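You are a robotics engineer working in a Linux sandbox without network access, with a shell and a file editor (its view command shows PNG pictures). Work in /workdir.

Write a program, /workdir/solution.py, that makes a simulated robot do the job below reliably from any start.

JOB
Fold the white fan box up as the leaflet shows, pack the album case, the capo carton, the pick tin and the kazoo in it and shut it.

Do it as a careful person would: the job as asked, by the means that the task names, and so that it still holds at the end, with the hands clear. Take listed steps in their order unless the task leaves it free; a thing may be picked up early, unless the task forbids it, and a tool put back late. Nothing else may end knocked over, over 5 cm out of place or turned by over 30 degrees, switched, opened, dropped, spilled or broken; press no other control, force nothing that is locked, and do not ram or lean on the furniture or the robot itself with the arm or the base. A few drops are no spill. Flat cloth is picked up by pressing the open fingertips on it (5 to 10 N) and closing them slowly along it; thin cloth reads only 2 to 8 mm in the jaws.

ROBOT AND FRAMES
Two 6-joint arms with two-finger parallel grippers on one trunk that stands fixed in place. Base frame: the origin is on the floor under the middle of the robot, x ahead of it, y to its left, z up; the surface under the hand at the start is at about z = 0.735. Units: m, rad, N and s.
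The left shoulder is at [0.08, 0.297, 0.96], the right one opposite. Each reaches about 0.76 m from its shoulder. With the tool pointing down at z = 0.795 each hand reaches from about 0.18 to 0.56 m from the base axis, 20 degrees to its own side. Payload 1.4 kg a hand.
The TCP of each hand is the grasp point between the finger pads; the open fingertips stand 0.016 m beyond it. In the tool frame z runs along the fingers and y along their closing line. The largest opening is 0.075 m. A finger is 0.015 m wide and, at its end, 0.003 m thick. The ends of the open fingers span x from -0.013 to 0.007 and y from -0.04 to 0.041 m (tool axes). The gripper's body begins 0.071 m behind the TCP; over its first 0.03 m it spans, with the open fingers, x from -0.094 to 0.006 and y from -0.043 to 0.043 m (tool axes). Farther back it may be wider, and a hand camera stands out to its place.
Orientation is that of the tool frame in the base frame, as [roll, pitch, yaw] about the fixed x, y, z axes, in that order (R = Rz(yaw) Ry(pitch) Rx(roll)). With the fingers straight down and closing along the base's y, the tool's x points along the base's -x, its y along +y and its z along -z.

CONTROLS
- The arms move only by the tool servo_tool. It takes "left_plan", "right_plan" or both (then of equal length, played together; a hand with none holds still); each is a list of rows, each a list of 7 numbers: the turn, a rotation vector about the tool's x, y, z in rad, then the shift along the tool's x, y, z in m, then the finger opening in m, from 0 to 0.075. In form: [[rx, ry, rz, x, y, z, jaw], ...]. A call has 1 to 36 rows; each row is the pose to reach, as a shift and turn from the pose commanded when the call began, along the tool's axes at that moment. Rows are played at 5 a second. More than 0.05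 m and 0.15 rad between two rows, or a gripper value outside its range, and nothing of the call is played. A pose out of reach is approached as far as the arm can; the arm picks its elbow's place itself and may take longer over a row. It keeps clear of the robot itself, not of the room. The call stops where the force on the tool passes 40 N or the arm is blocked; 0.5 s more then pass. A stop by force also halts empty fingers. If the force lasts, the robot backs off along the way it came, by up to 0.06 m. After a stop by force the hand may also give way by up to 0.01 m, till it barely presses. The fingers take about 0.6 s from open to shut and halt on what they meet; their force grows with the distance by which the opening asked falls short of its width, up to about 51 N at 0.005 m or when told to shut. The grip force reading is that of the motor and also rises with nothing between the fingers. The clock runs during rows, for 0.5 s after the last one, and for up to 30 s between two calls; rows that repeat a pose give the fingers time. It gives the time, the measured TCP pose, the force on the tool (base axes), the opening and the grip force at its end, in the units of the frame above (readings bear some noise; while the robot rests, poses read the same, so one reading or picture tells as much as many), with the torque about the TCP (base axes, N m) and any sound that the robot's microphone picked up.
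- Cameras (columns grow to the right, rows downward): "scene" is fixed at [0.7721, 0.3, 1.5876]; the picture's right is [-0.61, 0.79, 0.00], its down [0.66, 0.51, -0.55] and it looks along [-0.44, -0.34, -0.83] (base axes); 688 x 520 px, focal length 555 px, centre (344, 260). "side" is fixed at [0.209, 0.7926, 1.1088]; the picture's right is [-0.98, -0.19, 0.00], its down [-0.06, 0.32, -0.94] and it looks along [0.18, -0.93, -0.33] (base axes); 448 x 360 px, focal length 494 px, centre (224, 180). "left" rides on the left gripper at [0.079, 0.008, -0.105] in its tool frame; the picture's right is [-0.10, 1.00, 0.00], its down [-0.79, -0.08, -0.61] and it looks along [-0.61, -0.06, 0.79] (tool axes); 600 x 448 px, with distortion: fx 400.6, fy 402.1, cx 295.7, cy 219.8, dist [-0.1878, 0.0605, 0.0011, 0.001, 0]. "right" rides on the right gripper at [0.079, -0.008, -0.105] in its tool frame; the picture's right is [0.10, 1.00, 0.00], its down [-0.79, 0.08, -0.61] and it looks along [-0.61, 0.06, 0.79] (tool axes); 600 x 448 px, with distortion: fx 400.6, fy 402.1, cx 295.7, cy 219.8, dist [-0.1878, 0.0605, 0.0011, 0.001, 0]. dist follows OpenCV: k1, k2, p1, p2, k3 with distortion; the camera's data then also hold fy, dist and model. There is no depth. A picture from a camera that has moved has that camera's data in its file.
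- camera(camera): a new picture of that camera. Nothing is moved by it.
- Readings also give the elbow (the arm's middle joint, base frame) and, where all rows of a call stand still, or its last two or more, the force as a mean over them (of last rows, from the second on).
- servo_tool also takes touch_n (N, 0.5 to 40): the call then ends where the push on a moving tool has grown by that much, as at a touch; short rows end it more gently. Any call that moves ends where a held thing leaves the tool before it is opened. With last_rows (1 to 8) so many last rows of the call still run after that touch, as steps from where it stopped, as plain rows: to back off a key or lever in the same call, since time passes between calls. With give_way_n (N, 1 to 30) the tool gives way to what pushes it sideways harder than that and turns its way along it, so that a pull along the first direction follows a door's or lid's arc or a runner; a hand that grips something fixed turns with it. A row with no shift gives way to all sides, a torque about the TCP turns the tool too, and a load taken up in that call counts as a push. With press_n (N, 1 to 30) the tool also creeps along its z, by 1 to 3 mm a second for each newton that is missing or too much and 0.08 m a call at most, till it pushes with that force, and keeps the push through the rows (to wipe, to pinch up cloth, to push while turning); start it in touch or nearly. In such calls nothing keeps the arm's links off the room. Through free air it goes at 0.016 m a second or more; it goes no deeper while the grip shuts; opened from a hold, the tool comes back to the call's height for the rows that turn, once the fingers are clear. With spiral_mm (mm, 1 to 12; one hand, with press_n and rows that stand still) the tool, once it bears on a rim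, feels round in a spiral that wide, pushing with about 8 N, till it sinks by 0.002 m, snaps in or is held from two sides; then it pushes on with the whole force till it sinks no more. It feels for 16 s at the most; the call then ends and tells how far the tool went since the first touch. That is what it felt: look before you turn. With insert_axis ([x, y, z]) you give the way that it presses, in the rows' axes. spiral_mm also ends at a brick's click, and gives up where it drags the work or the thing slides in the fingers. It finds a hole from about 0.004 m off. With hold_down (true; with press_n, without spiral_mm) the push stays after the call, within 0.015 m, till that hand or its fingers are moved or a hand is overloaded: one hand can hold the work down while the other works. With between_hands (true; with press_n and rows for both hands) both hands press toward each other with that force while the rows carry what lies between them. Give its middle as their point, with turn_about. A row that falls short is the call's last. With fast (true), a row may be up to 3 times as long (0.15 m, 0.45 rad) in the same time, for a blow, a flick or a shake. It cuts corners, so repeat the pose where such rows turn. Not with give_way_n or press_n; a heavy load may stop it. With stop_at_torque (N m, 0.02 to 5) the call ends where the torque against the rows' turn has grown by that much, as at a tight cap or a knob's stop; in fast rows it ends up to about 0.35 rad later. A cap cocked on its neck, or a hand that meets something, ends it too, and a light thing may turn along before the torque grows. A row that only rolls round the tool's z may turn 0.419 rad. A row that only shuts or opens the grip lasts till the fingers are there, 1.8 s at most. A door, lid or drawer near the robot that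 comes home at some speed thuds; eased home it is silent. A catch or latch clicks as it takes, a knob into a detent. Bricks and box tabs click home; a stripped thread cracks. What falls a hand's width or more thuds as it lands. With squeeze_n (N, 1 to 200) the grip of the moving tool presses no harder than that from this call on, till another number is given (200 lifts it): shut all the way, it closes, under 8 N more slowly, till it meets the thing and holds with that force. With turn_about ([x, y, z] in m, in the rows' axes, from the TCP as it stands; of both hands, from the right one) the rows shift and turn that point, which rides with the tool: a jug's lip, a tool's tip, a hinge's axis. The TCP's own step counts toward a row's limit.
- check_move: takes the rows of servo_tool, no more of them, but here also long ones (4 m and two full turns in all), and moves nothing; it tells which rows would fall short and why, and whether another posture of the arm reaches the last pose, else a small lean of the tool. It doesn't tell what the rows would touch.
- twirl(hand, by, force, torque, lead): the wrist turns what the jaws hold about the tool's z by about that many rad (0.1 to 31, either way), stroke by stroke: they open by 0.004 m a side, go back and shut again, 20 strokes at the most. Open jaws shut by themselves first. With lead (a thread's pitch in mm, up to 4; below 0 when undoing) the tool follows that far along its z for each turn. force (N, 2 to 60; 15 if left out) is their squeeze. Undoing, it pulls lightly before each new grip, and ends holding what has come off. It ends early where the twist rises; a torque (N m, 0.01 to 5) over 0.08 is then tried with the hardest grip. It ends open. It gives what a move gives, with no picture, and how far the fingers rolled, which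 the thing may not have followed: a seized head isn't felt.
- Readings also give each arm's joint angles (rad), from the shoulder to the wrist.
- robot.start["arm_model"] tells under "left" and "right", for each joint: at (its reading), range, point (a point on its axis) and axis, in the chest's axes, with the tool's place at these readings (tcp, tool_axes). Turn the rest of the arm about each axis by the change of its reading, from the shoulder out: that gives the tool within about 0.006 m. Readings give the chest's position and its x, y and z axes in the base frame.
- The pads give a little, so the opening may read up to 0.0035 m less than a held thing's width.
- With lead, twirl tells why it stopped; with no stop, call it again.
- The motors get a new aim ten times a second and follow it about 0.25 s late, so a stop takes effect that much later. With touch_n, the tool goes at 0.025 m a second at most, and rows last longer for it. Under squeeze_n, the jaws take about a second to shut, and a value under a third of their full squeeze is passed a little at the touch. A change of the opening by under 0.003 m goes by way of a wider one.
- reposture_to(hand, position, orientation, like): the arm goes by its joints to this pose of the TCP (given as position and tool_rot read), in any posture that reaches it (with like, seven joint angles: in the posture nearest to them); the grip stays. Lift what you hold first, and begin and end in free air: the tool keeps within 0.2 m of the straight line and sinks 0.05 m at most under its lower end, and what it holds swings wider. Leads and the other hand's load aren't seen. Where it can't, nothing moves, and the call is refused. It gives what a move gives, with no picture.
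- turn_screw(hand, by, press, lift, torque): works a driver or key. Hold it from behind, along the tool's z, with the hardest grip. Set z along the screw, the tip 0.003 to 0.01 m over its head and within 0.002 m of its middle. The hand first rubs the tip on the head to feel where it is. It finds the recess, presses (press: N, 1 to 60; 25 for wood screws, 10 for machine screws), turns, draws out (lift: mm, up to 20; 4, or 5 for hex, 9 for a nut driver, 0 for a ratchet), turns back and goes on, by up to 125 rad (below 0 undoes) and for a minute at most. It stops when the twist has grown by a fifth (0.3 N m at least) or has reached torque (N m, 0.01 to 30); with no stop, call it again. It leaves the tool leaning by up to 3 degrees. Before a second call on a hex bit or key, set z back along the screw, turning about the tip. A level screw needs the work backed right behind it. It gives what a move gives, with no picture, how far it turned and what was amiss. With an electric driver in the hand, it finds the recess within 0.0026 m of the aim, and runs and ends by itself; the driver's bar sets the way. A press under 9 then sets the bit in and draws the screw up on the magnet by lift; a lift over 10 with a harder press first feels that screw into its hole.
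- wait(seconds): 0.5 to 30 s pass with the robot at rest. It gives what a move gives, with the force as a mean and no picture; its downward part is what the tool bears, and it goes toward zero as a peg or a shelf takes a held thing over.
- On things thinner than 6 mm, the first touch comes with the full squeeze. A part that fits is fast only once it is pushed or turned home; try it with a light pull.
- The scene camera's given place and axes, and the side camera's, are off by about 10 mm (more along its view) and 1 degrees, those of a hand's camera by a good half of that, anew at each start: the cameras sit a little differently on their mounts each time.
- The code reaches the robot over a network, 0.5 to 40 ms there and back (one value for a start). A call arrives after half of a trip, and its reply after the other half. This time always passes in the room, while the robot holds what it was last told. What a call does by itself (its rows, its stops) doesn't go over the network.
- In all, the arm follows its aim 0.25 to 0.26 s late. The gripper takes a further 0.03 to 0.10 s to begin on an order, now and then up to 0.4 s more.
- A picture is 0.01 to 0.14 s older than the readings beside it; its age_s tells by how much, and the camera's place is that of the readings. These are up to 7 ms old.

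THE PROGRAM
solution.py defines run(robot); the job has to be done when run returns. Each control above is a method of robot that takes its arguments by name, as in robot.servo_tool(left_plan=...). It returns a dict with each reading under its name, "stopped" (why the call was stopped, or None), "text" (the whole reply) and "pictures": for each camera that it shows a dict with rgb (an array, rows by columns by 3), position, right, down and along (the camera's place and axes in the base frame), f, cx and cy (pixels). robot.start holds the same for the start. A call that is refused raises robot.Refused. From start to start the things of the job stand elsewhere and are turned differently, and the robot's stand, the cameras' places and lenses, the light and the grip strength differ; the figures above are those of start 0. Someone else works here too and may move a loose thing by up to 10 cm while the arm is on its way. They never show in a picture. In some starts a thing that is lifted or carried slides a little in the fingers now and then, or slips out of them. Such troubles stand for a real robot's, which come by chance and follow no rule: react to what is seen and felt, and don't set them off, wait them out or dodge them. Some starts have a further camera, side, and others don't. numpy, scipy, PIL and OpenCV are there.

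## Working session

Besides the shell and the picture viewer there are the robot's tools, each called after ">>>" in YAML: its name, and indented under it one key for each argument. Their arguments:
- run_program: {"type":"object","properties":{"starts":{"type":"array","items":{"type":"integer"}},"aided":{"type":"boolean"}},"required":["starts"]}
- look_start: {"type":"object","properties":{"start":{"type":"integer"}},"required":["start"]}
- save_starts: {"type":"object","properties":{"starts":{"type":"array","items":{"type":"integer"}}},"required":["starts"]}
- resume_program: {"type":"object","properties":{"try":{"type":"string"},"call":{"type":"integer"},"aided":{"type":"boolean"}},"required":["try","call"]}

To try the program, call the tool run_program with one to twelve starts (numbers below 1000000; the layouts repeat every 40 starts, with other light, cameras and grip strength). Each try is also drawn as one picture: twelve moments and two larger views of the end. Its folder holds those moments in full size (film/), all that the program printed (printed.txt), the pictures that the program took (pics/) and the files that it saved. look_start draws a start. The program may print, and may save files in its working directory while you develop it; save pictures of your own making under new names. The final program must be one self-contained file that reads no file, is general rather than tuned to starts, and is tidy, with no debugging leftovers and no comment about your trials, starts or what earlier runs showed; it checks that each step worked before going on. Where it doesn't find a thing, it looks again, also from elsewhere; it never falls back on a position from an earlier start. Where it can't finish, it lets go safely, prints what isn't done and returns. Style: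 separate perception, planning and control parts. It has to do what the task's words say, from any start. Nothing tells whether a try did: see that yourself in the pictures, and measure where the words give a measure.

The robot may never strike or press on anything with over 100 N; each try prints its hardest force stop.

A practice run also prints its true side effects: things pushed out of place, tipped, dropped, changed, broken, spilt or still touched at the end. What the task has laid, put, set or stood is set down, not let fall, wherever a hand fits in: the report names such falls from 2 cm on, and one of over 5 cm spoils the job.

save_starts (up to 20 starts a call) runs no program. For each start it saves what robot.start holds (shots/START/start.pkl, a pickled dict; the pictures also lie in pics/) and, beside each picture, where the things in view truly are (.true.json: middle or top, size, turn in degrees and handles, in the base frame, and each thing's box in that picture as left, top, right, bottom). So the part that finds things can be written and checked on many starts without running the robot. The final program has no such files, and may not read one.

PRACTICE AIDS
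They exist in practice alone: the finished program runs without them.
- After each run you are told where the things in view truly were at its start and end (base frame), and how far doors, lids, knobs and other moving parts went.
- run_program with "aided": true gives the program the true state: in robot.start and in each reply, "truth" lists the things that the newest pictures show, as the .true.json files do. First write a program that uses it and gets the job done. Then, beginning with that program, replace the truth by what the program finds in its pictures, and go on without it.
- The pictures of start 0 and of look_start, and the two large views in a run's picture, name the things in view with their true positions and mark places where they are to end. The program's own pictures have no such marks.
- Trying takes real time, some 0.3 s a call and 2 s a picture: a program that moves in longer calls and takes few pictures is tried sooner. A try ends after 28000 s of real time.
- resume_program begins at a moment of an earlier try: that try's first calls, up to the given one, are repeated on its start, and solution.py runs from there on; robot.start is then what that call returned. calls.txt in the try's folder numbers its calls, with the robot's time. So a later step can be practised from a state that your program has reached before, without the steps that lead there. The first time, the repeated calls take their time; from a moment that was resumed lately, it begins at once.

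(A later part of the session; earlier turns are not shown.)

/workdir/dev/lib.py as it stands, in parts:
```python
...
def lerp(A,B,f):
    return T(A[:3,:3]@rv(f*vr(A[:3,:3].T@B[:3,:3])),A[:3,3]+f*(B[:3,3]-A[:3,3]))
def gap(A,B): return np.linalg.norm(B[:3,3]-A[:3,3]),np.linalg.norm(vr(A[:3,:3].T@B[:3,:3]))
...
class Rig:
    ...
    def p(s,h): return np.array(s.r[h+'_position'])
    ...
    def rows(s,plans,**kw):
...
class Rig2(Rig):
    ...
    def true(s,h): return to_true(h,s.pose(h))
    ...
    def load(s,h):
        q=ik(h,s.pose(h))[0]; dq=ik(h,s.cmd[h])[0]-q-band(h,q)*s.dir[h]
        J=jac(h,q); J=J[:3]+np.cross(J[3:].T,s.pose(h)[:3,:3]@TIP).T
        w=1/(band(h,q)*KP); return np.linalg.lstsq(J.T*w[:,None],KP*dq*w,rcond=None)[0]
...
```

```bash
cd /workdir; cat dev/kin.py; cat dev/lib.py; cat solution.py; ls runs dev
```

```text
import numpy as np
from scipy.spatial.transform import Rotation as Rot
BASE_X, BASE_Y, SH_Z, SH_R = 0.06, 0.3, 0.96, 0.02
UPPER, FORE, FORE_OFF, WRIST, TOOL_Z, TOOL_X = 0.264, 0.245, 0.06, 0.0737, 0.1668, 0.044
LO=np.array([-2.583,-1.536,0.035,-1.536,0.035,-2.059]); HI=np.array([3.019,2.059,3.054,1.536,3.107,2.059])
SGN={'left':1.0,'right':-1.0}
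def rv(v): return Rot.from_rotvec(v).as_matrix()
def vr(R): return Rot.from_matrix(R).as_rotvec()
def rpy(a): return Rot.from_euler('xyz',a).as_matrix()
def unit(v):
    v=np.asarray(v,float); return v/np.linalg.norm(v)
def T(R,p):
    M=np.eye(4); M[:3,:3]=R; M[:3,3]=p; return M
def inv(M): return T(M[:3,:3].T,-M[:3,:3].T@M[:3,3])
X,Y,Z=np.eye(3)
DOWN=np.diag([-1.,1,-1])
def fk(side,q,full=False):
    s=SGN[side]; psi=-s*q[0]
    r=np.array([np.cos(psi),np.sin(psi),0]); a=np.cross(Z,r)
    d=lambda t: np.sin(t)*r+np.cos(t)*Z
    b=np.array([BASE_X,s*BASE_Y,SH_Z]); sh=b+SH_R*r
    el=sh+UPPER*d(q[1]); t=q[1]+q[2]
    w=el+FORE*d(t)+FORE_OFF*d(t-np.pi/2); t+=q[3]
    c=w+WRIST*d(t)
    ax6=s*d(t-np.pi/2)
    R=np.column_stack([np.cross(a,d(t)),a,d(t)])
    R=rv(ax6*(q[4]-np.pi/2))@R
    R=R@rv(-s*Z*q[5])
    p=c+R@[TOOL_X,0,TOOL_Z]
    if full: return T(R,p),[b,sh,el,w,c,c],[-s*Z,a,a,a,ax6,-s*R[:,2]]
    return T(R,p)
def ik(side,M):
    s=SGN[side]; R=M[:3,:3]; c=M[:3,3]-R@[TOOL_X,0,TOOL_Z]
    psi=np.arctan2(c[1]-s*BASE_Y,c[0]-BASE_X)
    r=np.array([np.cos(psi),np.sin(psi),0]); a=np.cross(Z,r)
    z=R[:,2]; t=np.arctan2(z@r,z[2])%(2*np.pi)
    d=np.sin(t)*r+np.cos(t)*Z
    q5=np.pi/2+s*np.arcsin(np.clip(z@a,-1,1))
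    R0=rv(s*(-np.cos(t)*r+np.sin(t)*Z)*(q5-np.pi/2))@np.column_stack([np.cross(a,d),a,d])
    q6=-s*np.arctan2(R[:,0]@R0[:,1],R[:,0]@R0[:,0])
    w=c-WRIST*d-np.array([BASE_X,s*BASE_Y,SH_Z])-SH_R*r
    L=np.hypot(w@r,w[2]); F=np.hypot(FORE,FORE_OFF)
    cs=(L*L-UPPER**2-F*F)/(2*UPPER*F)
    over=max(0,cs-1)
    e=np.arccos(np.clip(cs,-1,1))
    q2=np.arctan2(w@r,w[2])-np.arctan2(F*np.sin(e),UPPER+F*np.cos(e))
    q3=e+np.arctan2(FORE_OFF,FORE)
    q=np.array([-s*psi,q2,q3,t-q2-q3,q5,q6])
    margin=min((q-LO).min(),(HI-q).min(),e-0.25-over)
    return q,margin
def q6(r,side): return np.delete(np.array(r[side+'_joint angles']),2)
def pose(r,side): return T(rpy(r[side+'_tool_rot']),r[side+'_position'])
import pickle, time
import numpy as np
from kin import *
np.set_printoptions(precision=4,suppress=True,linewidth=170)
def lerp(A,B,f):
    return T(A[:3,:3]@rv(f*vr(A[:3,:3].T@B[:3,:3])),A[:3,3]+f*(B[:3,3]-A[:3,3]))
def gap(A,B): return np.linalg.norm(B[:3,3]-A[:3,3]),np.linalg.norm(vr(A[:3,:3].T@B[:3,:3]))
def ori(yaw=0,lean=0,toward=0):
    """tool down, turned by yaw about z, then fingers leaned by `lean` toward heading `toward` (deg)"""
    t=np.radians(toward)
    return rv(np.radians(lean)*np.array([np.sin(t),-np.cos(t),0]))@rv(Z*np.radians(yaw))@DOWN
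class Rig:
    def __init__(s,robot):
        s.robot=robot; s.r=robot.start; s.log=[]; s.n=0
        if 'left_position' not in s.r: s.r=robot.wait(seconds=0.5)
        s.cmd={h:pose(s.r,h) for h in SGN}; s.jaw={h:min(.075,s.r[h+'_width']) for h in SGN}
        s.truth=robot.start.get('truth')
    def pose(s,h): return pose(s.r,h)
    def p(s,h): return np.array(s.r[h+'_position'])
    def f(s,h): return np.array(s.r.get(h+'_mean force',s.r[h+'_contact_force']))
    def rec(s,r,**k):
        s.truth=r.get('truth',s.truth)
        s.log.append(dict(r={a:b for a,b in s.r.items() if a!='pictures'},cmd=dict(s.cmd),truth=s.truth,**k))
    def rows(s,plans,**kw):
        a={}
        for h,pl in plans.items():
            I=inv(s.cmd[h]); a[h+'_plan']=[[*map(float,vr((I@M)[:3,:3])),*map(float,(I@M)[:3,3]),float(j)] for M,j in pl]
        s.r=r=s.robot.servo_tool(**a,**kw); s.n+=1
        for h,pl in plans.items():
            s.cmd[h]=pl[-1][0] if not r['stopped'] else s.pose(h); s.jaw[h]=pl[-1][1]
        if r['stopped']: print('  stopped:',r['stopped'])
        s.rec(r); return r
    def path(s,h,ways,jaw=None,v=0.04,w=0.13):
        out=[];A=s.cmd[h]; j=s.jaw[h] if jaw is None else jaw
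        for B in ways:
            if isinstance(B,tuple): B,j=B
            d,a=gap(A,B); n=max(1,int(np.ceil(max(d/v,a/w))))
            out+=[(lerp(A,B,(k+1)/n),j) for k in range(n)]; A=B
        return out
    def go(s,h,*ways,jaw=None,v=0.04,w=0.13,hold=0,**kw):
        pl=s.path(h,ways,jaw,v,w); pl+=[pl[-1]]*hold
        for k in range(0,len(pl),36):
            r=s.rows({h:pl[k:k+36]},**kw)
            if r['stopped']: break
        return r
    def wait(s,t=0.5):
        s.r=s.robot.wait(seconds=t); s.n+=1; s.rec(s.r)
    def cam(s,*cs):
        for c in cs:
            r=s.robot.camera(camera=c); s.n+=1; s.rec(r,cam=c,pic=r['pictures'][c],n=s.n)
        return r['pictures'][c]
    def th(s): return {t['name'].replace('white fan box ',''):t for t in s.truth}
    def box(s):
        t=s.th(); b=t['white fan box']; yaw=np.radians(b['yaw']+180)
        return T(rv(Z*yaw),[b['centre'][0],b['centre'][1],0.735])
    def angles(s):
        t=s.th(); b=t['white fan box']
        return f"box {b['centre']} y{b['yaw']} t{b['tilt']} | "+' '.join(f"{''.join(w[0] for w in n.split()).upper()}={v['now']:.0f}" for n,v in sorted(t.items()) if 'now' in v and abs(v['now'])>0.4)
    def err(s,h):
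        E=s.pose(h); C=s.cmd[h]
        return (E[:3,3]-C[:3,3])*1000,np.degrees(vr(E[:3,:3]@C[:3,:3].T))
    def save(s): pickle.dump(s.log,open('log.pkl','wb'))
def grav(h,q):
    M,pts,ax=fk(h,q,True)
    ms=[(1,(pts[1]+pts[2])/2,1.3),(2,(pts[2]+pts[3])/2,0.9),(3,pts[3]*.5+pts[4]*.5,0.45),(4,pts[4]+M[:3,2]*0.02,0.4),(5,pts[4]+M[:3,2]*0.08,0.55)]
    return np.array([sum(ax[j]@np.cross(p-pts[j],-Z*9.81*m) for k,p,m in ms if k>=j) for j in range(6)])
CAL0={'right':(np.radians([0.69,-0.32,-1.22,-0.83,1.6,-2.17]),np.radians([0,0.03,0.44,0.37,-0.36,0])),
      'left':(np.radians([-0.63,1.73,-3.89,3.26,1.93,1.48]),np.radians([0,-0.07,0.37,1.56,-0.72,0]))}
def to_true(h,M):
    q=ik(h,M)[0]; return fk(h,q+CAL0[h][0]+CAL0[h][1]*grav(h,q))
def to_read(h,M):
    q=ik(h,M)[0]; return fk(h,q-CAL0[h][0]-CAL0[h][1]*grav(h,q))
def jac(h,q):
    M,pts,ax=fk(h,q,True)
    return np.array([np.r_[np.cross(a,M[:3,3]-p),a] for p,a in zip(pts,ax)]).T
def band(h,q): return np.radians([0.26,0.17+0.08*abs(grav(h,q)[1]),0.55,0.35,0.42,0.46])
KP=np.array([80,80,80,12,12,10.])
TIP=np.array([0.003,0,0.016])
class Rig2(Rig):
    """moves given as true poses, with friction and load feed-forward"""
    def __init__(s,robot,state=None):
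        super().__init__(robot)
        s.q={h:ik(h,s.pose(h))[0] for h in SGN}; s.dir={h:np.zeros(6) for h in SGN}
        s.des={h:s.true(h) for h in SGN}; s.F={h:np.zeros(3) for h in SGN}; s.mem={}
        if state:
            import glob
            d=pickle.load(open(state,'rb')); s.__dict__.update(d)
        else:
            for h in SGN:
                M=s.pose(h); s.r=robot.reposture_to(hand=h,position=list(M[:3,3]),orientation=list(s.r[h+'_tool_rot'])); s.cmd[h]=M; s.n+=1
    def mark(s,name):
        pickle.dump({k:getattr(s,k) for k in('q','dir','des','F','cmd','jaw','n','mem')},open(f'{name}.pkl','wb')); print('MARK',name,'call',s.n)
    def true(s,h): return to_true(h,s.pose(h))
    def tip(s,h,B=None,at=TIP):
        p=s.true(h)@np.r_[at,1]
        return (p if B is None else inv(B)@p)[:3]*1000
    def load(s,h):
        q=ik(h,s.pose(h))[0]; dq=ik(h,s.cmd[h])[0]-q-band(h,q)*s.dir[h]
        J=jac(h,q); J=J[:3]+np.cross(J[3:].T,s.pose(h)[:3,:3]@TIP).T
        w=1/(band(h,q)*KP); return np.linalg.lstsq(J.T*w[:,None],KP*dq*w,rcond=None)[0]
    def steps(s,h,ways,v,w):
        out=[];A=s.des[h];F=s.F[h];j=s.jaw[h]
        for W in ways:
            if not isinstance(W,dict): W={'M':W}
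            Bm=W.get('M',A); F2=np.asarray(W.get('F',F),float); j2=W.get('jaw',j)
            d,a=gap(A,Bm); n=W.get('n') or max(1,int(np.ceil(max(d/W.get('v',v),a/w,np.linalg.norm(F2-F)/3))))
            out+=[(lerp(A,Bm,(k+1)/n),F+(F2-F)*(k+1)/n,j+(j2-j)*(k+1)/n if W.get('slow') else j2) for k in range(n)]; A,F,j=Bm,F2,j2
        return out
    def move(s,left=None,right=None,v=0.03,w=0.1,**kw):
        P={h:s.steps(h,x,v,w) for h,x in(('left',left),('right',right)) if x}
        n=max(map(len,P.values())); plans={}
        for h,pl in P.items():
            pl+=[pl[-1]]*(n-len(pl)); plans[h]=[]; worst=9
            for M,F,j in pl:
                q,m=ik(h,to_read(h,M)); worst=min(worst,m,ik(h,M)[1]); b=band(h,q)
                s.dir[h]=np.clip(s.dir[h]+(q-s.q[h])/np.radians(0.15),-1,1); s.q[h]=q
                J=jac(h,q); tau=J.T@np.r_[F,np.cross(M[:3,:3]@TIP,F)]
                plans[h].append((fk(h,q+b*s.dir[h]+tau/KP),j))
            if worst<-0.05: raise RuntimeError(f'out of reach {h} {worst:.2f}')
            s.des[h],s.F[h]=pl[-1][0],pl[-1][1]
        for k in range(0,n,36):
            r=s.rows({h:p[k:k+36] for h,p in plans.items()},**kw)
            if r['stopped']: break
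        return r
def at(B,p,R,tip=TIP):
    """true tool pose with the tip at p (mm, box frame), R in box frame"""
    return B@T(R,np.asarray(p,float)/1000-R@tip)
import sys; sys.path.insert(0,'/workdir/dev')
from lib import *
def run(robot):
    g=Rig2(robot,'/workdir/runs/012_start0/under.pkl'); B=T(rv(Z*np.radians(6.2)),[0.332,-0.067,0.735]); Rb=B[:3,:3]
    np.set_printoptions(precision=1)
    def ang(n): return g.th()[n]['now']
    try:
        g.cam('side')
        R=ori(0,8,0); tp=np.array([0.007,0,.016]); A=lambda p: at(B,p,R,tp); v=-40
        st=lambda: f"{g.tip('right',B,tp)} {g.load('right')} {ang('left side')}"
        g.move(right=[A([152,v,0]),dict(M=A([140,v,0]),F=Rb@[-5,0,0],n=4)]); print(st())
        for u,z in ((138,5),(132,12),(122,18),(108,22)):
            g.move(right=[dict(M=A([u,v,z]),F=Rb@[-5,0,2.5],n=3)]); print(st())
        def to(a,hold=0):
            t=np.radians(a); d=np.array([np.cos(t),0,np.sin(t)]); n=np.cross(d,Y); W=[]
            a0=ang('left side'); W=[dict(M=A([91.5+30/np.tan(np.radians(min(a0,90)))+12,v,28]),F=[0,0,0])]
            for b in np.arange(90,a+1,10):
                t=np.radians(b); d=np.array([np.cos(t),0,np.sin(t)]); n=np.cross(d,Y)
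                W.append(dict(M=A(np.array([91.5,v,1.2])+30*d-1.2*n),F=Rb@(6*n),n=6 if b==90 else 1))
            g.move(right=W); s=st()
            if hold: g.wait(hold); s+=' | '+st()
            if a>150: g.cam('side')
            W=[dict(M=w['M'],F=[0,0,0],n=1) for w in W[:0:-1]]
            g.move(right=W+[dict(M=A([140,v,30]),F=[0,0,0])]); print(a,hold,s,'->',g.angles())
        to(90); to(90); to(90,20); to(120); to(150); to(180); g.mark('over'); to(180,20); g.wait(20); print(g.angles())
    finally: g.save()
dev:
__pycache__
fit0.pkl
fit0.py
fit1.py
kin.py
lib.py
mont.py
plot.py
v
vis.py

runs:
003_start0
004_start0
005_start0
006_start0
007_start0
007_start17
008_start0
009_start0
010_start0
011_start0
012_start0
013_start0
```

View /workdir/start0/pics/000_scene.png

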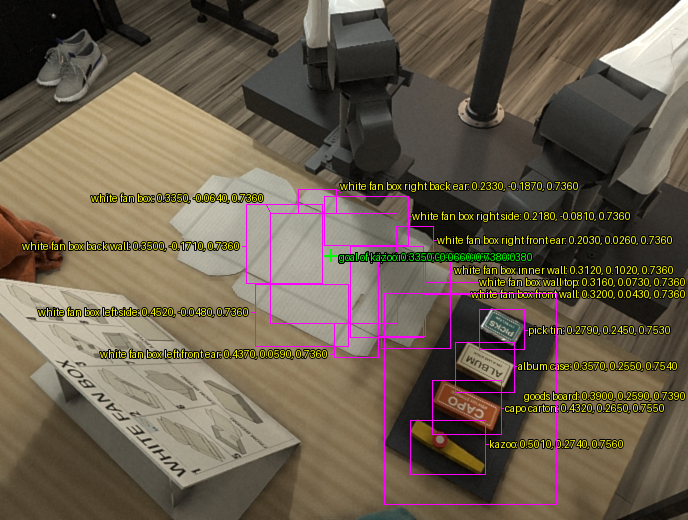

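```bash
cd /workdir; python3 - <<'E'
s=open('dev/lib.py').read()
s=s.replace("""        for k in range(0,n,36):
            r=s.rows({h:p[k:k+36] for h,p in plans.items()},**kw)
""","""        fine={h:[] for h in plans}; last={h:s.cmd[h] for h in plans}
        for k in range(n):
            m=1
            for h in plans:
                d,a=gap(last[h],plans[h][k][0]); m=max(m,int(np.ceil(max(d/0.048,a/0.145))))
            for h in plans:
                fine[h]+=[(lerp(last[h],plans[h][k][0],(i+1)/m),plans[h][k][1]) for i in range(m)]; last[h]=plans[h][k][0]
        plans=fine; n=max(map(len,plans.values()))
        for k in range(0,n,36):
            r=s.rows({h:p[k:k+36] for h,p in plans.items()},**kw)
""")
open('dev/lib.py','w').write(s)
E
sed -i 's/F=Rb@(6\*n)/F=Rb@(7*n)/' solution.py
```

```text
(no output)
```

>>> resume_program:
  try: "012_start0"
  call: 26
  aided: true

```text
start 0: the program ran to its end; ended at 139 s after 25 calls; force stops 0; side effects: fan box is still touched; picture: runs/014_start0/film.png
truly, at the start (base frame, m): white fan box middle [0.335, -0.064, 0.736], turned -172.0 degrees; album case middle [0.357, 0.255, 0.754], turned -84.0 degrees; white fan box inside top [0.335, -0.066, 0.738], turned -172.0 degrees; capo carton middle [0.432, 0.265, 0.755], turned -81.0 degrees; pick tin middle [0.279, 0.245, 0.753], turned -87.0 degrees; kazoo middle [0.501, 0.274, 0.756], turned -86.0 degrees; white fan box right side middle [0.218, -0.081, 0.736], turned to 0.0 degrees (shut 90.0, open 0.0); white fan box front wall middle [0.32, 0.043, 0.736], turned to -0.0 degrees (shut 90.0, open 0.0); white fan box right front ear middle [0.203, 0.026, 0.736], turned to -0.0 degrees (shut 90.0, open 0.0); white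 fan box wall top middle [0.316, 0.073, 0.736], turned to -0.0 degrees (shut 90.0, open 0.0); white fan box inner wall middle [0.312, 0.102, 0.736], turned to 0.0 degrees (shut 90.0, open 0.0); white fan box right back ear middle [0.233, -0.187, 0.736], turned to 0.0 degrees (shut 90.0, open 0.0); white fan box back wall middle [0.35, -0.171, 0.736], turned to -0.0 degrees (shut 90.0, open 0.0); white fan box left side middle [0.452, -0.048, 0.736], turned to 0.0 degrees (shut 90.0, open 0.0); white fan box left front ear middle [0.437, 0.059, 0.736], turned to -0.0 degrees (shut 90.0, open 0.0); goods board middle [0.39, 0.259, 0.739], turned -82.0 degrees
truly, at the end (base frame, m): white fan box middle [0.331, -0.068, 0.736], turned -174.0 degrees; album case middle [0.357, 0.255, 0.754], turned -84.0 degrees; white fan box inside top [0.331, -0.07, 0.738], turned -174.0 degrees; capo carton middle [0.432, 0.265, 0.755], turned -81.0 degrees; pick tin middle [0.279, 0.245, 0.753], turned -87.0 degrees; kazoo middle [0.501, 0.274, 0.756], turned -86.0 degrees; white fan box left side middle [0.427, -0.059, 0.763], turned to 78.4 degrees (shut 90.0, open 0.0); white fan box front wall middle [0.32, 0.04, 0.737], turned to 0.0 degrees (shut 90.0, open 0.0); white fan box left back ear middle [0.438, -0.166, 0.762], turned to -1.2 degrees (shut 90.0, open 0.0); white fan box right side middle [0.213, -0.08, 0.737], turned to 0.0 degrees (shut 90.0, open 0.0); white fan box wall top middle [0.317, 0.069, 0.737], turned to -0.0 degrees (shut 90.0, open 0.0); white fan box right front ear middle [0.203, 0.027, 0.737], turned to 0.0 degrees (shut 90.0, open 0.0); white fan box inner wall middle [0.315, 0.099, 0.737], turned to -0.0 degrees (shut 90.0, open 0.0); white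 fan box back wall middle [0.342, -0.176, 0.736], turned to 0.0 degrees (shut 90.0, open 0.0); white fan box left front ear middle [0.417, 0.048, 0.762], turned to -1.2 degrees (shut 90.0, open 0.0); white fan box right back ear middle [0.224, -0.187, 0.737], turned to 0.0 degrees (shut 90.0, open 0.0)
truly, parts that move: white fan box right side turns from 90 (shut) to 0 (open) degrees: 0 at the start, 0 to 0 on the way, 0 at the end; white fan box front wall turns from 90 (shut) to 0 (open) degrees: -0 at the start, -0 to -0 on the way, 0 at the end; white fan box right front ear turns from 90 (shut) to 0 (open) degrees: -0 at the start, -0 to -0 on the way, 0 at the end; white fan box wall top turns from 90 (shut) to 0 (open) degrees: -0 at the start, -0 to -0 on the way, -0 at the end; white fan box inner wall turns from 90 (shut) to 0 (open) degrees: 0 at the start, 0 to 0 on the way, -0 at the end; white fan box right back ear turns from 90 (shut) to 0 (open) degrees: 0 at the start, 0 to 0 on the way, 0 at the end; white fan box back wall turns from 90 (shut) to 0 (open) degrees: -0 at the start, -0 to -0 on the way, 0 at the end; white fan box left side turns from 90 (shut) to 0 (open) degrees: 0 at the start, 0 to 135.1 on the way, 78.4 at the end
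[138.6 -41.1   0.7] [-5.4 -0.7  3.2] 14.9
[137.4 -41.    6.1] [-5.1 -0.5  3.6] 20.5
[133.8 -41.5  13.9] [-5.3 -0.2  2.7] 30.1
[129.1 -41.4  20.8] [-6.3 -0.4  3.5] 39.1
[120.2 -41.5  30.1] [-6.7 -0.   1.6] 53.3
90 0 [101.2 -41.7  43.6] [-7.3  0.4 -4.6] 74.3 -> box [0.332, -0.067, 0.736] y-174.0 t0 | LS=35
90 0 [ 90.9 -40.4  45.8] [-5.9  0.1 -4.9] 86.4 -> box [0.331, -0.067, 0.736] y-174.0 t0 | LS=44
90 20 [ 74.4 -43.2  31.7] [-4.6 -0.1 -0. ] 111.9 | [ 71.8 -43.2  31.2] [-4.3 -0.2  0.9] 116.4 -> box [0.331, -0.067, 0.736] y-174.0 t0 | LS=68
120 0 [ 64.3 -44.7  22.7] [-4.7 -0.1 -2.5] 135.1 -> box [0.331, -0.067, 0.736] y-174.0 t0 | LBE=-1 LFE=-1 LS=73
150 0 [ 72.4 -40.7  14.5] [-4.9 -0.5 -2.7] 135.0 -> box [0.332, -0.067, 0.736] y-174.0 t0 | LBE=-1 LFE=-1 LS=76
180 0 [ 86.3 -37.9   0.6] [-3.9 -0.3 -2.4] 104.1 -> box [0.331, -0.068, 0.736] y-174.0 t0 | LBE=-1 LFE=-1 LS=78
MARK over call 46
180 20 [ 85.9 -38.1   0.3] [-3.9 -0.4 -2.2] 103.9 | [ 85.8 -38.1  -0.1] [-4.  -0.4 -1.8] 104.1 -> box [0.331, -0.068, 0.736] y-174.0 t0 | LBE=-1 LFE=-1 LS=78
box [0.331, -0.068, 0.736] y-174.0 t0 | LBE=-1 LFE=-1 LS=78
```

```bash
cd /workdir
cat > dev/layouts.py <<'E'
import json,glob,pickle,numpy as np
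L={}
for s in range(40):
    d={}
    for f in glob.glob(f'/workdir/shots/{s}/pics/*.true.json'):
        j=json.load(open(f)); j=j if isinstance(j,list) else j.get('things',j)
        for t in j: d[t['name']]=t
    L[s]=d
if __name__=='__main__':
    print(sorted({n for d in L.values() for n in d}))
    for s,d in L.items():
        b=d['white fan box']; g=d['goods board']; a=np.radians(g['yaw']+90); R=np.array([[np.cos(a),np.sin(a)],[-np.sin(a),np.cos(a)]])
        rel=R@(np.array(b['centre'][:2])-g['centre'][:2])
        best=np.array(g['centre'][:2])+R.T@[-0.085,-0.295]; fr=best+R.T@[0,0.08]
        print(s,'box',b['centre'][:2],(b['yaw'])%360-180,'board',g['centre'][:2],g['yaw']+90,'rel',rel.round(3),round((b['yaw']-g['yaw']-90)%360-180),'| best',best.round(2),'dL front %.2f dR %.2f'%(np.hypot(*(fr-[.06,.3])),np.hypot(*(best-[.06,-.3]))))
E
python3 dev/layouts.py
```

```text
['album case', 'capo carton', 'goods board', 'kazoo', 'pick tin', 'white fan box', 'white fan box back wall', 'white fan box front wall', 'white fan box inner wall', 'white fan box inside', 'white fan box left back ear', 'white fan box left front ear', 'white fan box left side', 'white fan box lid', 'white fan box lid flap', 'white fan box right back ear', 'white fan box right front ear', 'white fan box right lid wing', 'white fan box right side', 'white fan box wall top']
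0 box [0.335, -0.064] 8.0 board [0.39, 0.259] 8.0 rel [-0.099 -0.312] 0 | best [ 0.35 -0.04] dL front 0.38 dR 0.38
1 box [0.456, -0.089] 16.0 board [0.441, 0.252] 7.0 rel [-0.027 -0.34 ] 9 | best [ 0.39 -0.05] dL front 0.42 dR 0.42
2 box [0.492, -0.147] 33.0 board [0.54, 0.22] 0.0 rel [-0.048 -0.367] 33 | best [ 0.46 -0.07] dL front 0.49 dR 0.45
3 box [0.347, -0.075] -35.0 board [0.393, 0.22] 3.0 rel [-0.061 -0.292] -38 | best [ 0.32 -0.08] dL front 0.40 dR 0.34
4 box [0.381, -0.185] -42.0 board [0.39, 0.17] 0.0 rel [-0.009 -0.355] -42 | best [ 0.3  -0.12] dL front 0.42 dR 0.30Traceback (most recent call last):
  File "/workdir/dev/layouts.py", line 12, in <module>
    b=d['white fan box']; g=d['goods board']; a=np.radians(g['yaw']+90); R=np.array([[np.cos(a),np.sin(a)],[-np.sin(a),np.cos(a)]])
                            ~^^^^^^^^^^^^^^^
KeyError: 'goods board'
```

```bash
cd /workdir; python3 - <<'E'
s=open('dev/layouts.py').read()
s=s.replace("    L[s]=d\n","""    if 'goods board' not in d:
        k=d.get('capo carton'); d['goods board']=dict(centre=[k['centre'][0]-.042,k['centre'][1],.739],yaw=-90,guess=1)
    L[s]=d
""").replace("    print(sorted({n for d in L.values() for n in d}))\n","")
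open('dev/layouts.py','w').write(s)
E
python3 dev/layouts.py
```

```text
0 box [0.335, -0.064] 8.0 board [0.39, 0.259] 8.0 rel [-0.099 -0.312] 0 | best [ 0.35 -0.04] dL front 0.38 dR 0.38
1 box [0.456, -0.089] 16.0 board [0.441, 0.252] 7.0 rel [-0.027 -0.34 ] 9 | best [ 0.39 -0.05] dL front 0.42 dR 0.42
2 box [0.492, -0.147] 33.0 board [0.54, 0.22] 0.0 rel [-0.048 -0.367] 33 | best [ 0.46 -0.07] dL front 0.49 dR 0.45
3 box [0.347, -0.075] -35.0 board [0.393, 0.22] 3.0 rel [-0.061 -0.292] -38 | best [ 0.32 -0.08] dL front 0.40 dR 0.34
4 box [0.381, -0.185] -42.0 board [0.39, 0.17] 0.0 rel [-0.009 -0.355] -42 | best [ 0.3  -0.12] dL front 0.42 dR 0.30
5 box [0.381, -0.148] 28.0 board [0.39, 0.17] 0 rel [-0.009 -0.318] 28 | best [ 0.3  -0.12] dL front 0.42 dR 0.30
6 box [0.452, -0.175] 1.0 board [0.44, 0.12] 0 rel [ 0.012 -0.295] 1 | best [ 0.36 -0.18] dL front 0.49 dR 0.32
7 box [0.314, -0.117] -7.0 board [0.339, 0.187] 5.0 rel [-0.051 -0.301] -12 | best [ 0.28 -0.11] dL front 0.40 dR 0.29
8 box [0.394, -0.214] -35.0 board [0.393, 0.095] 0 rel [ 0.001 -0.309] -35 | best [ 0.31 -0.2 ] dL front 0.49 dR 0.27
9 box [0.396, -0.139] 10.0 board [0.44, 0.27] 0.0 rel [-0.044 -0.409] 10 | best [ 0.36 -0.02] dL front 0.38 dR 0.40
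10 box [0.348, -0.158] -18.0 board [0.392, 0.158] -1.0 rel [-0.038 -0.317] -17 | best [ 0.3  -0.14] dL front 0.43 dR 0.29
11 box [0.35, -0.082] 19.0 board [0.34, 0.27] 0.0 rel [ 0.01  -0.352] 19 | best [ 0.26 -0.02] dL front 0.31 dR 0.34
12 box [0.397, -0.303] -26.0 board [0.439, 0.087] 0 rel [-0.042 -0.39 ] -26 | best [ 0.35 -0.21] dL front 0.52 dR 0.31
13 box [0.327, -0.197] -24.0 board [0.39, 0.124] -2.0 rel [-0.052 -0.323] -22 | best [ 0.29 -0.17] dL front 0.45 dR 0.27
14 box [0.475, -0.268] -25.0 board [0.439, 0.065] 0 rel [ 0.036 -0.333] -25 | best [ 0.35 -0.23] dL front 0.54 dR 0.30
15 box [0.286, -0.248] 2.0 board [0.341, 0.141] 1.0 rel [-0.062 -0.388] 1 | best [ 0.26 -0.16] dL front 0.43 dR 0.25
16 box [0.382, -0.21] 1.0 board [0.389, 0.106] 0.0 rel [-0.007 -0.316] 1 | best [ 0.3  -0.19] dL front 0.48 dR 0.27
17 box [0.53, -0.114] -22.0 board [0.49, 0.22] 0.0 rel [ 0.04  -0.334] -22 | best [ 0.4  -0.07] dL front 0.45 dR 0.41
18 box [0.465, -0.143] -29.0 board [0.439, 0.271] 2.0 rel [ 0.012 -0.415] -31 | best [ 0.36 -0.03] dL front 0.39 dR 0.41
19 box [0.471, -0.325] -7.0 board [0.543, 0.092] -7.0 rel [-0.021 -0.423] 0 | best [ 0.42 -0.19] dL front 0.55 dR 0.38
20 box [0.436, -0.204] 12.0 board [0.39, 0.159] 0 rel [ 0.046 -0.363] 12 | best [ 0.3  -0.14] dL front 0.43 dR 0.29
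21 box [0.341, -0.051] -4.0 board [0.39, 0.271] -2.0 rel [-0.038 -0.324] -2 | best [ 0.29 -0.02] dL front 0.34 dR 0.36
22 box [0.362, -0.142] -3.0 board [0.389, 0.199] -4.0 rel [-0.003 -0.342] 1 | best [ 0.28 -0.09] dL front 0.39 dR 0.31
23 box [0.415, -0.066] 1.0 board [0.443, 0.236] 5.0 rel [-0.054 -0.298] -4 | best [ 0.38 -0.07] dL front 0.43 dR 0.40
24 box [0.421, -0.135] 7.0 board [0.39, 0.22] 0.0 rel [ 0.031 -0.355] 7 | best [ 0.3  -0.07] dL front 0.38 dR 0.33
25 box [0.37, -0.101] -48.0 board [0.391, 0.241] -5.0 rel [ 0.009 -0.343] -43 | best [ 0.28 -0.05] dL front 0.35 dR 0.34
26 box [0.32, -0.114] -8.0 board [0.34, 0.22] 0.0 rel [-0.02  -0.334] -8 | best [ 0.26 -0.07] dL front 0.35 dR 0.30
27 box [0.404, -0.273] 0.0 board [0.44, 0.07] 0.0 rel [-0.036 -0.343] 0 | best [ 0.36 -0.22] dL front 0.53 dR 0.30
28 box [0.494, -0.272] -23.0 board [0.48800000000000004, 0.087] 0 rel [ 0.006 -0.359] -23 | best [ 0.4  -0.21] dL front 0.55 dR 0.36
29 box [0.489, -0.236] 22.0 board [0.443, 0.242] 6.0 rel [-0.004 -0.48 ] 16 | best [ 0.39 -0.06] dL front 0.43 dR 0.41
30 box [0.28, -0.201] 9.0 board [0.34, 0.17] 0.0 rel [-0.06  -0.371] 9 | best [ 0.26 -0.12] dL front 0.40 dR 0.26
31 box [0.349, -0.185] -23.0 board [0.39, 0.17] 0.0 rel [-0.041 -0.355] -23 | best [ 0.3  -0.12] dL front 0.42 dR 0.30
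32 box [0.333, -0.164] 18.0 board [0.393, 0.151] -6.0 rel [-0.027 -0.32 ] 24 | best [ 0.28 -0.13] dL front 0.42 dR 0.27
33 box [0.477, -0.2] -32.0 board [0.44, 0.22] 0.0 rel [ 0.037 -0.42 ] -32 | best [ 0.36 -0.07] dL front 0.42 dR 0.37
34 box [0.543, -0.138] -29.0 board [0.49000000000000005, 0.22] 0 rel [ 0.053 -0.358] -29 | best [ 0.4  -0.07] dL front 0.45 dR 0.41
35 box [0.555, -0.207] -29.0 board [0.542, 0.195] 7.0 rel [-0.036 -0.401] -36 | best [ 0.49 -0.11] dL front 0.54 dR 0.47
36 box [0.423, -0.185] -24.0 board [0.49, 0.17] 0.0 rel [-0.067 -0.355] -24 | best [ 0.4  -0.12] dL front 0.49 dR 0.39
37 box [0.423, -0.205] 17.0 board [0.44, 0.17] 0 rel [-0.017 -0.375] 17 | best [ 0.36 -0.12] dL front 0.45 dR 0.34
38 box [0.382, -0.326] 6.0 board [0.392, 0.076] 0 rel [-0.01  -0.402] 6 | best [ 0.31 -0.22] dL front 0.50 dR 0.26
39 box [0.321, -0.197] 0.0 board [0.34, 0.17] 0.0 rel [-0.019 -0.367] 0 | best [ 0.26 -0.12] dL front 0.40 dR 0.26
```

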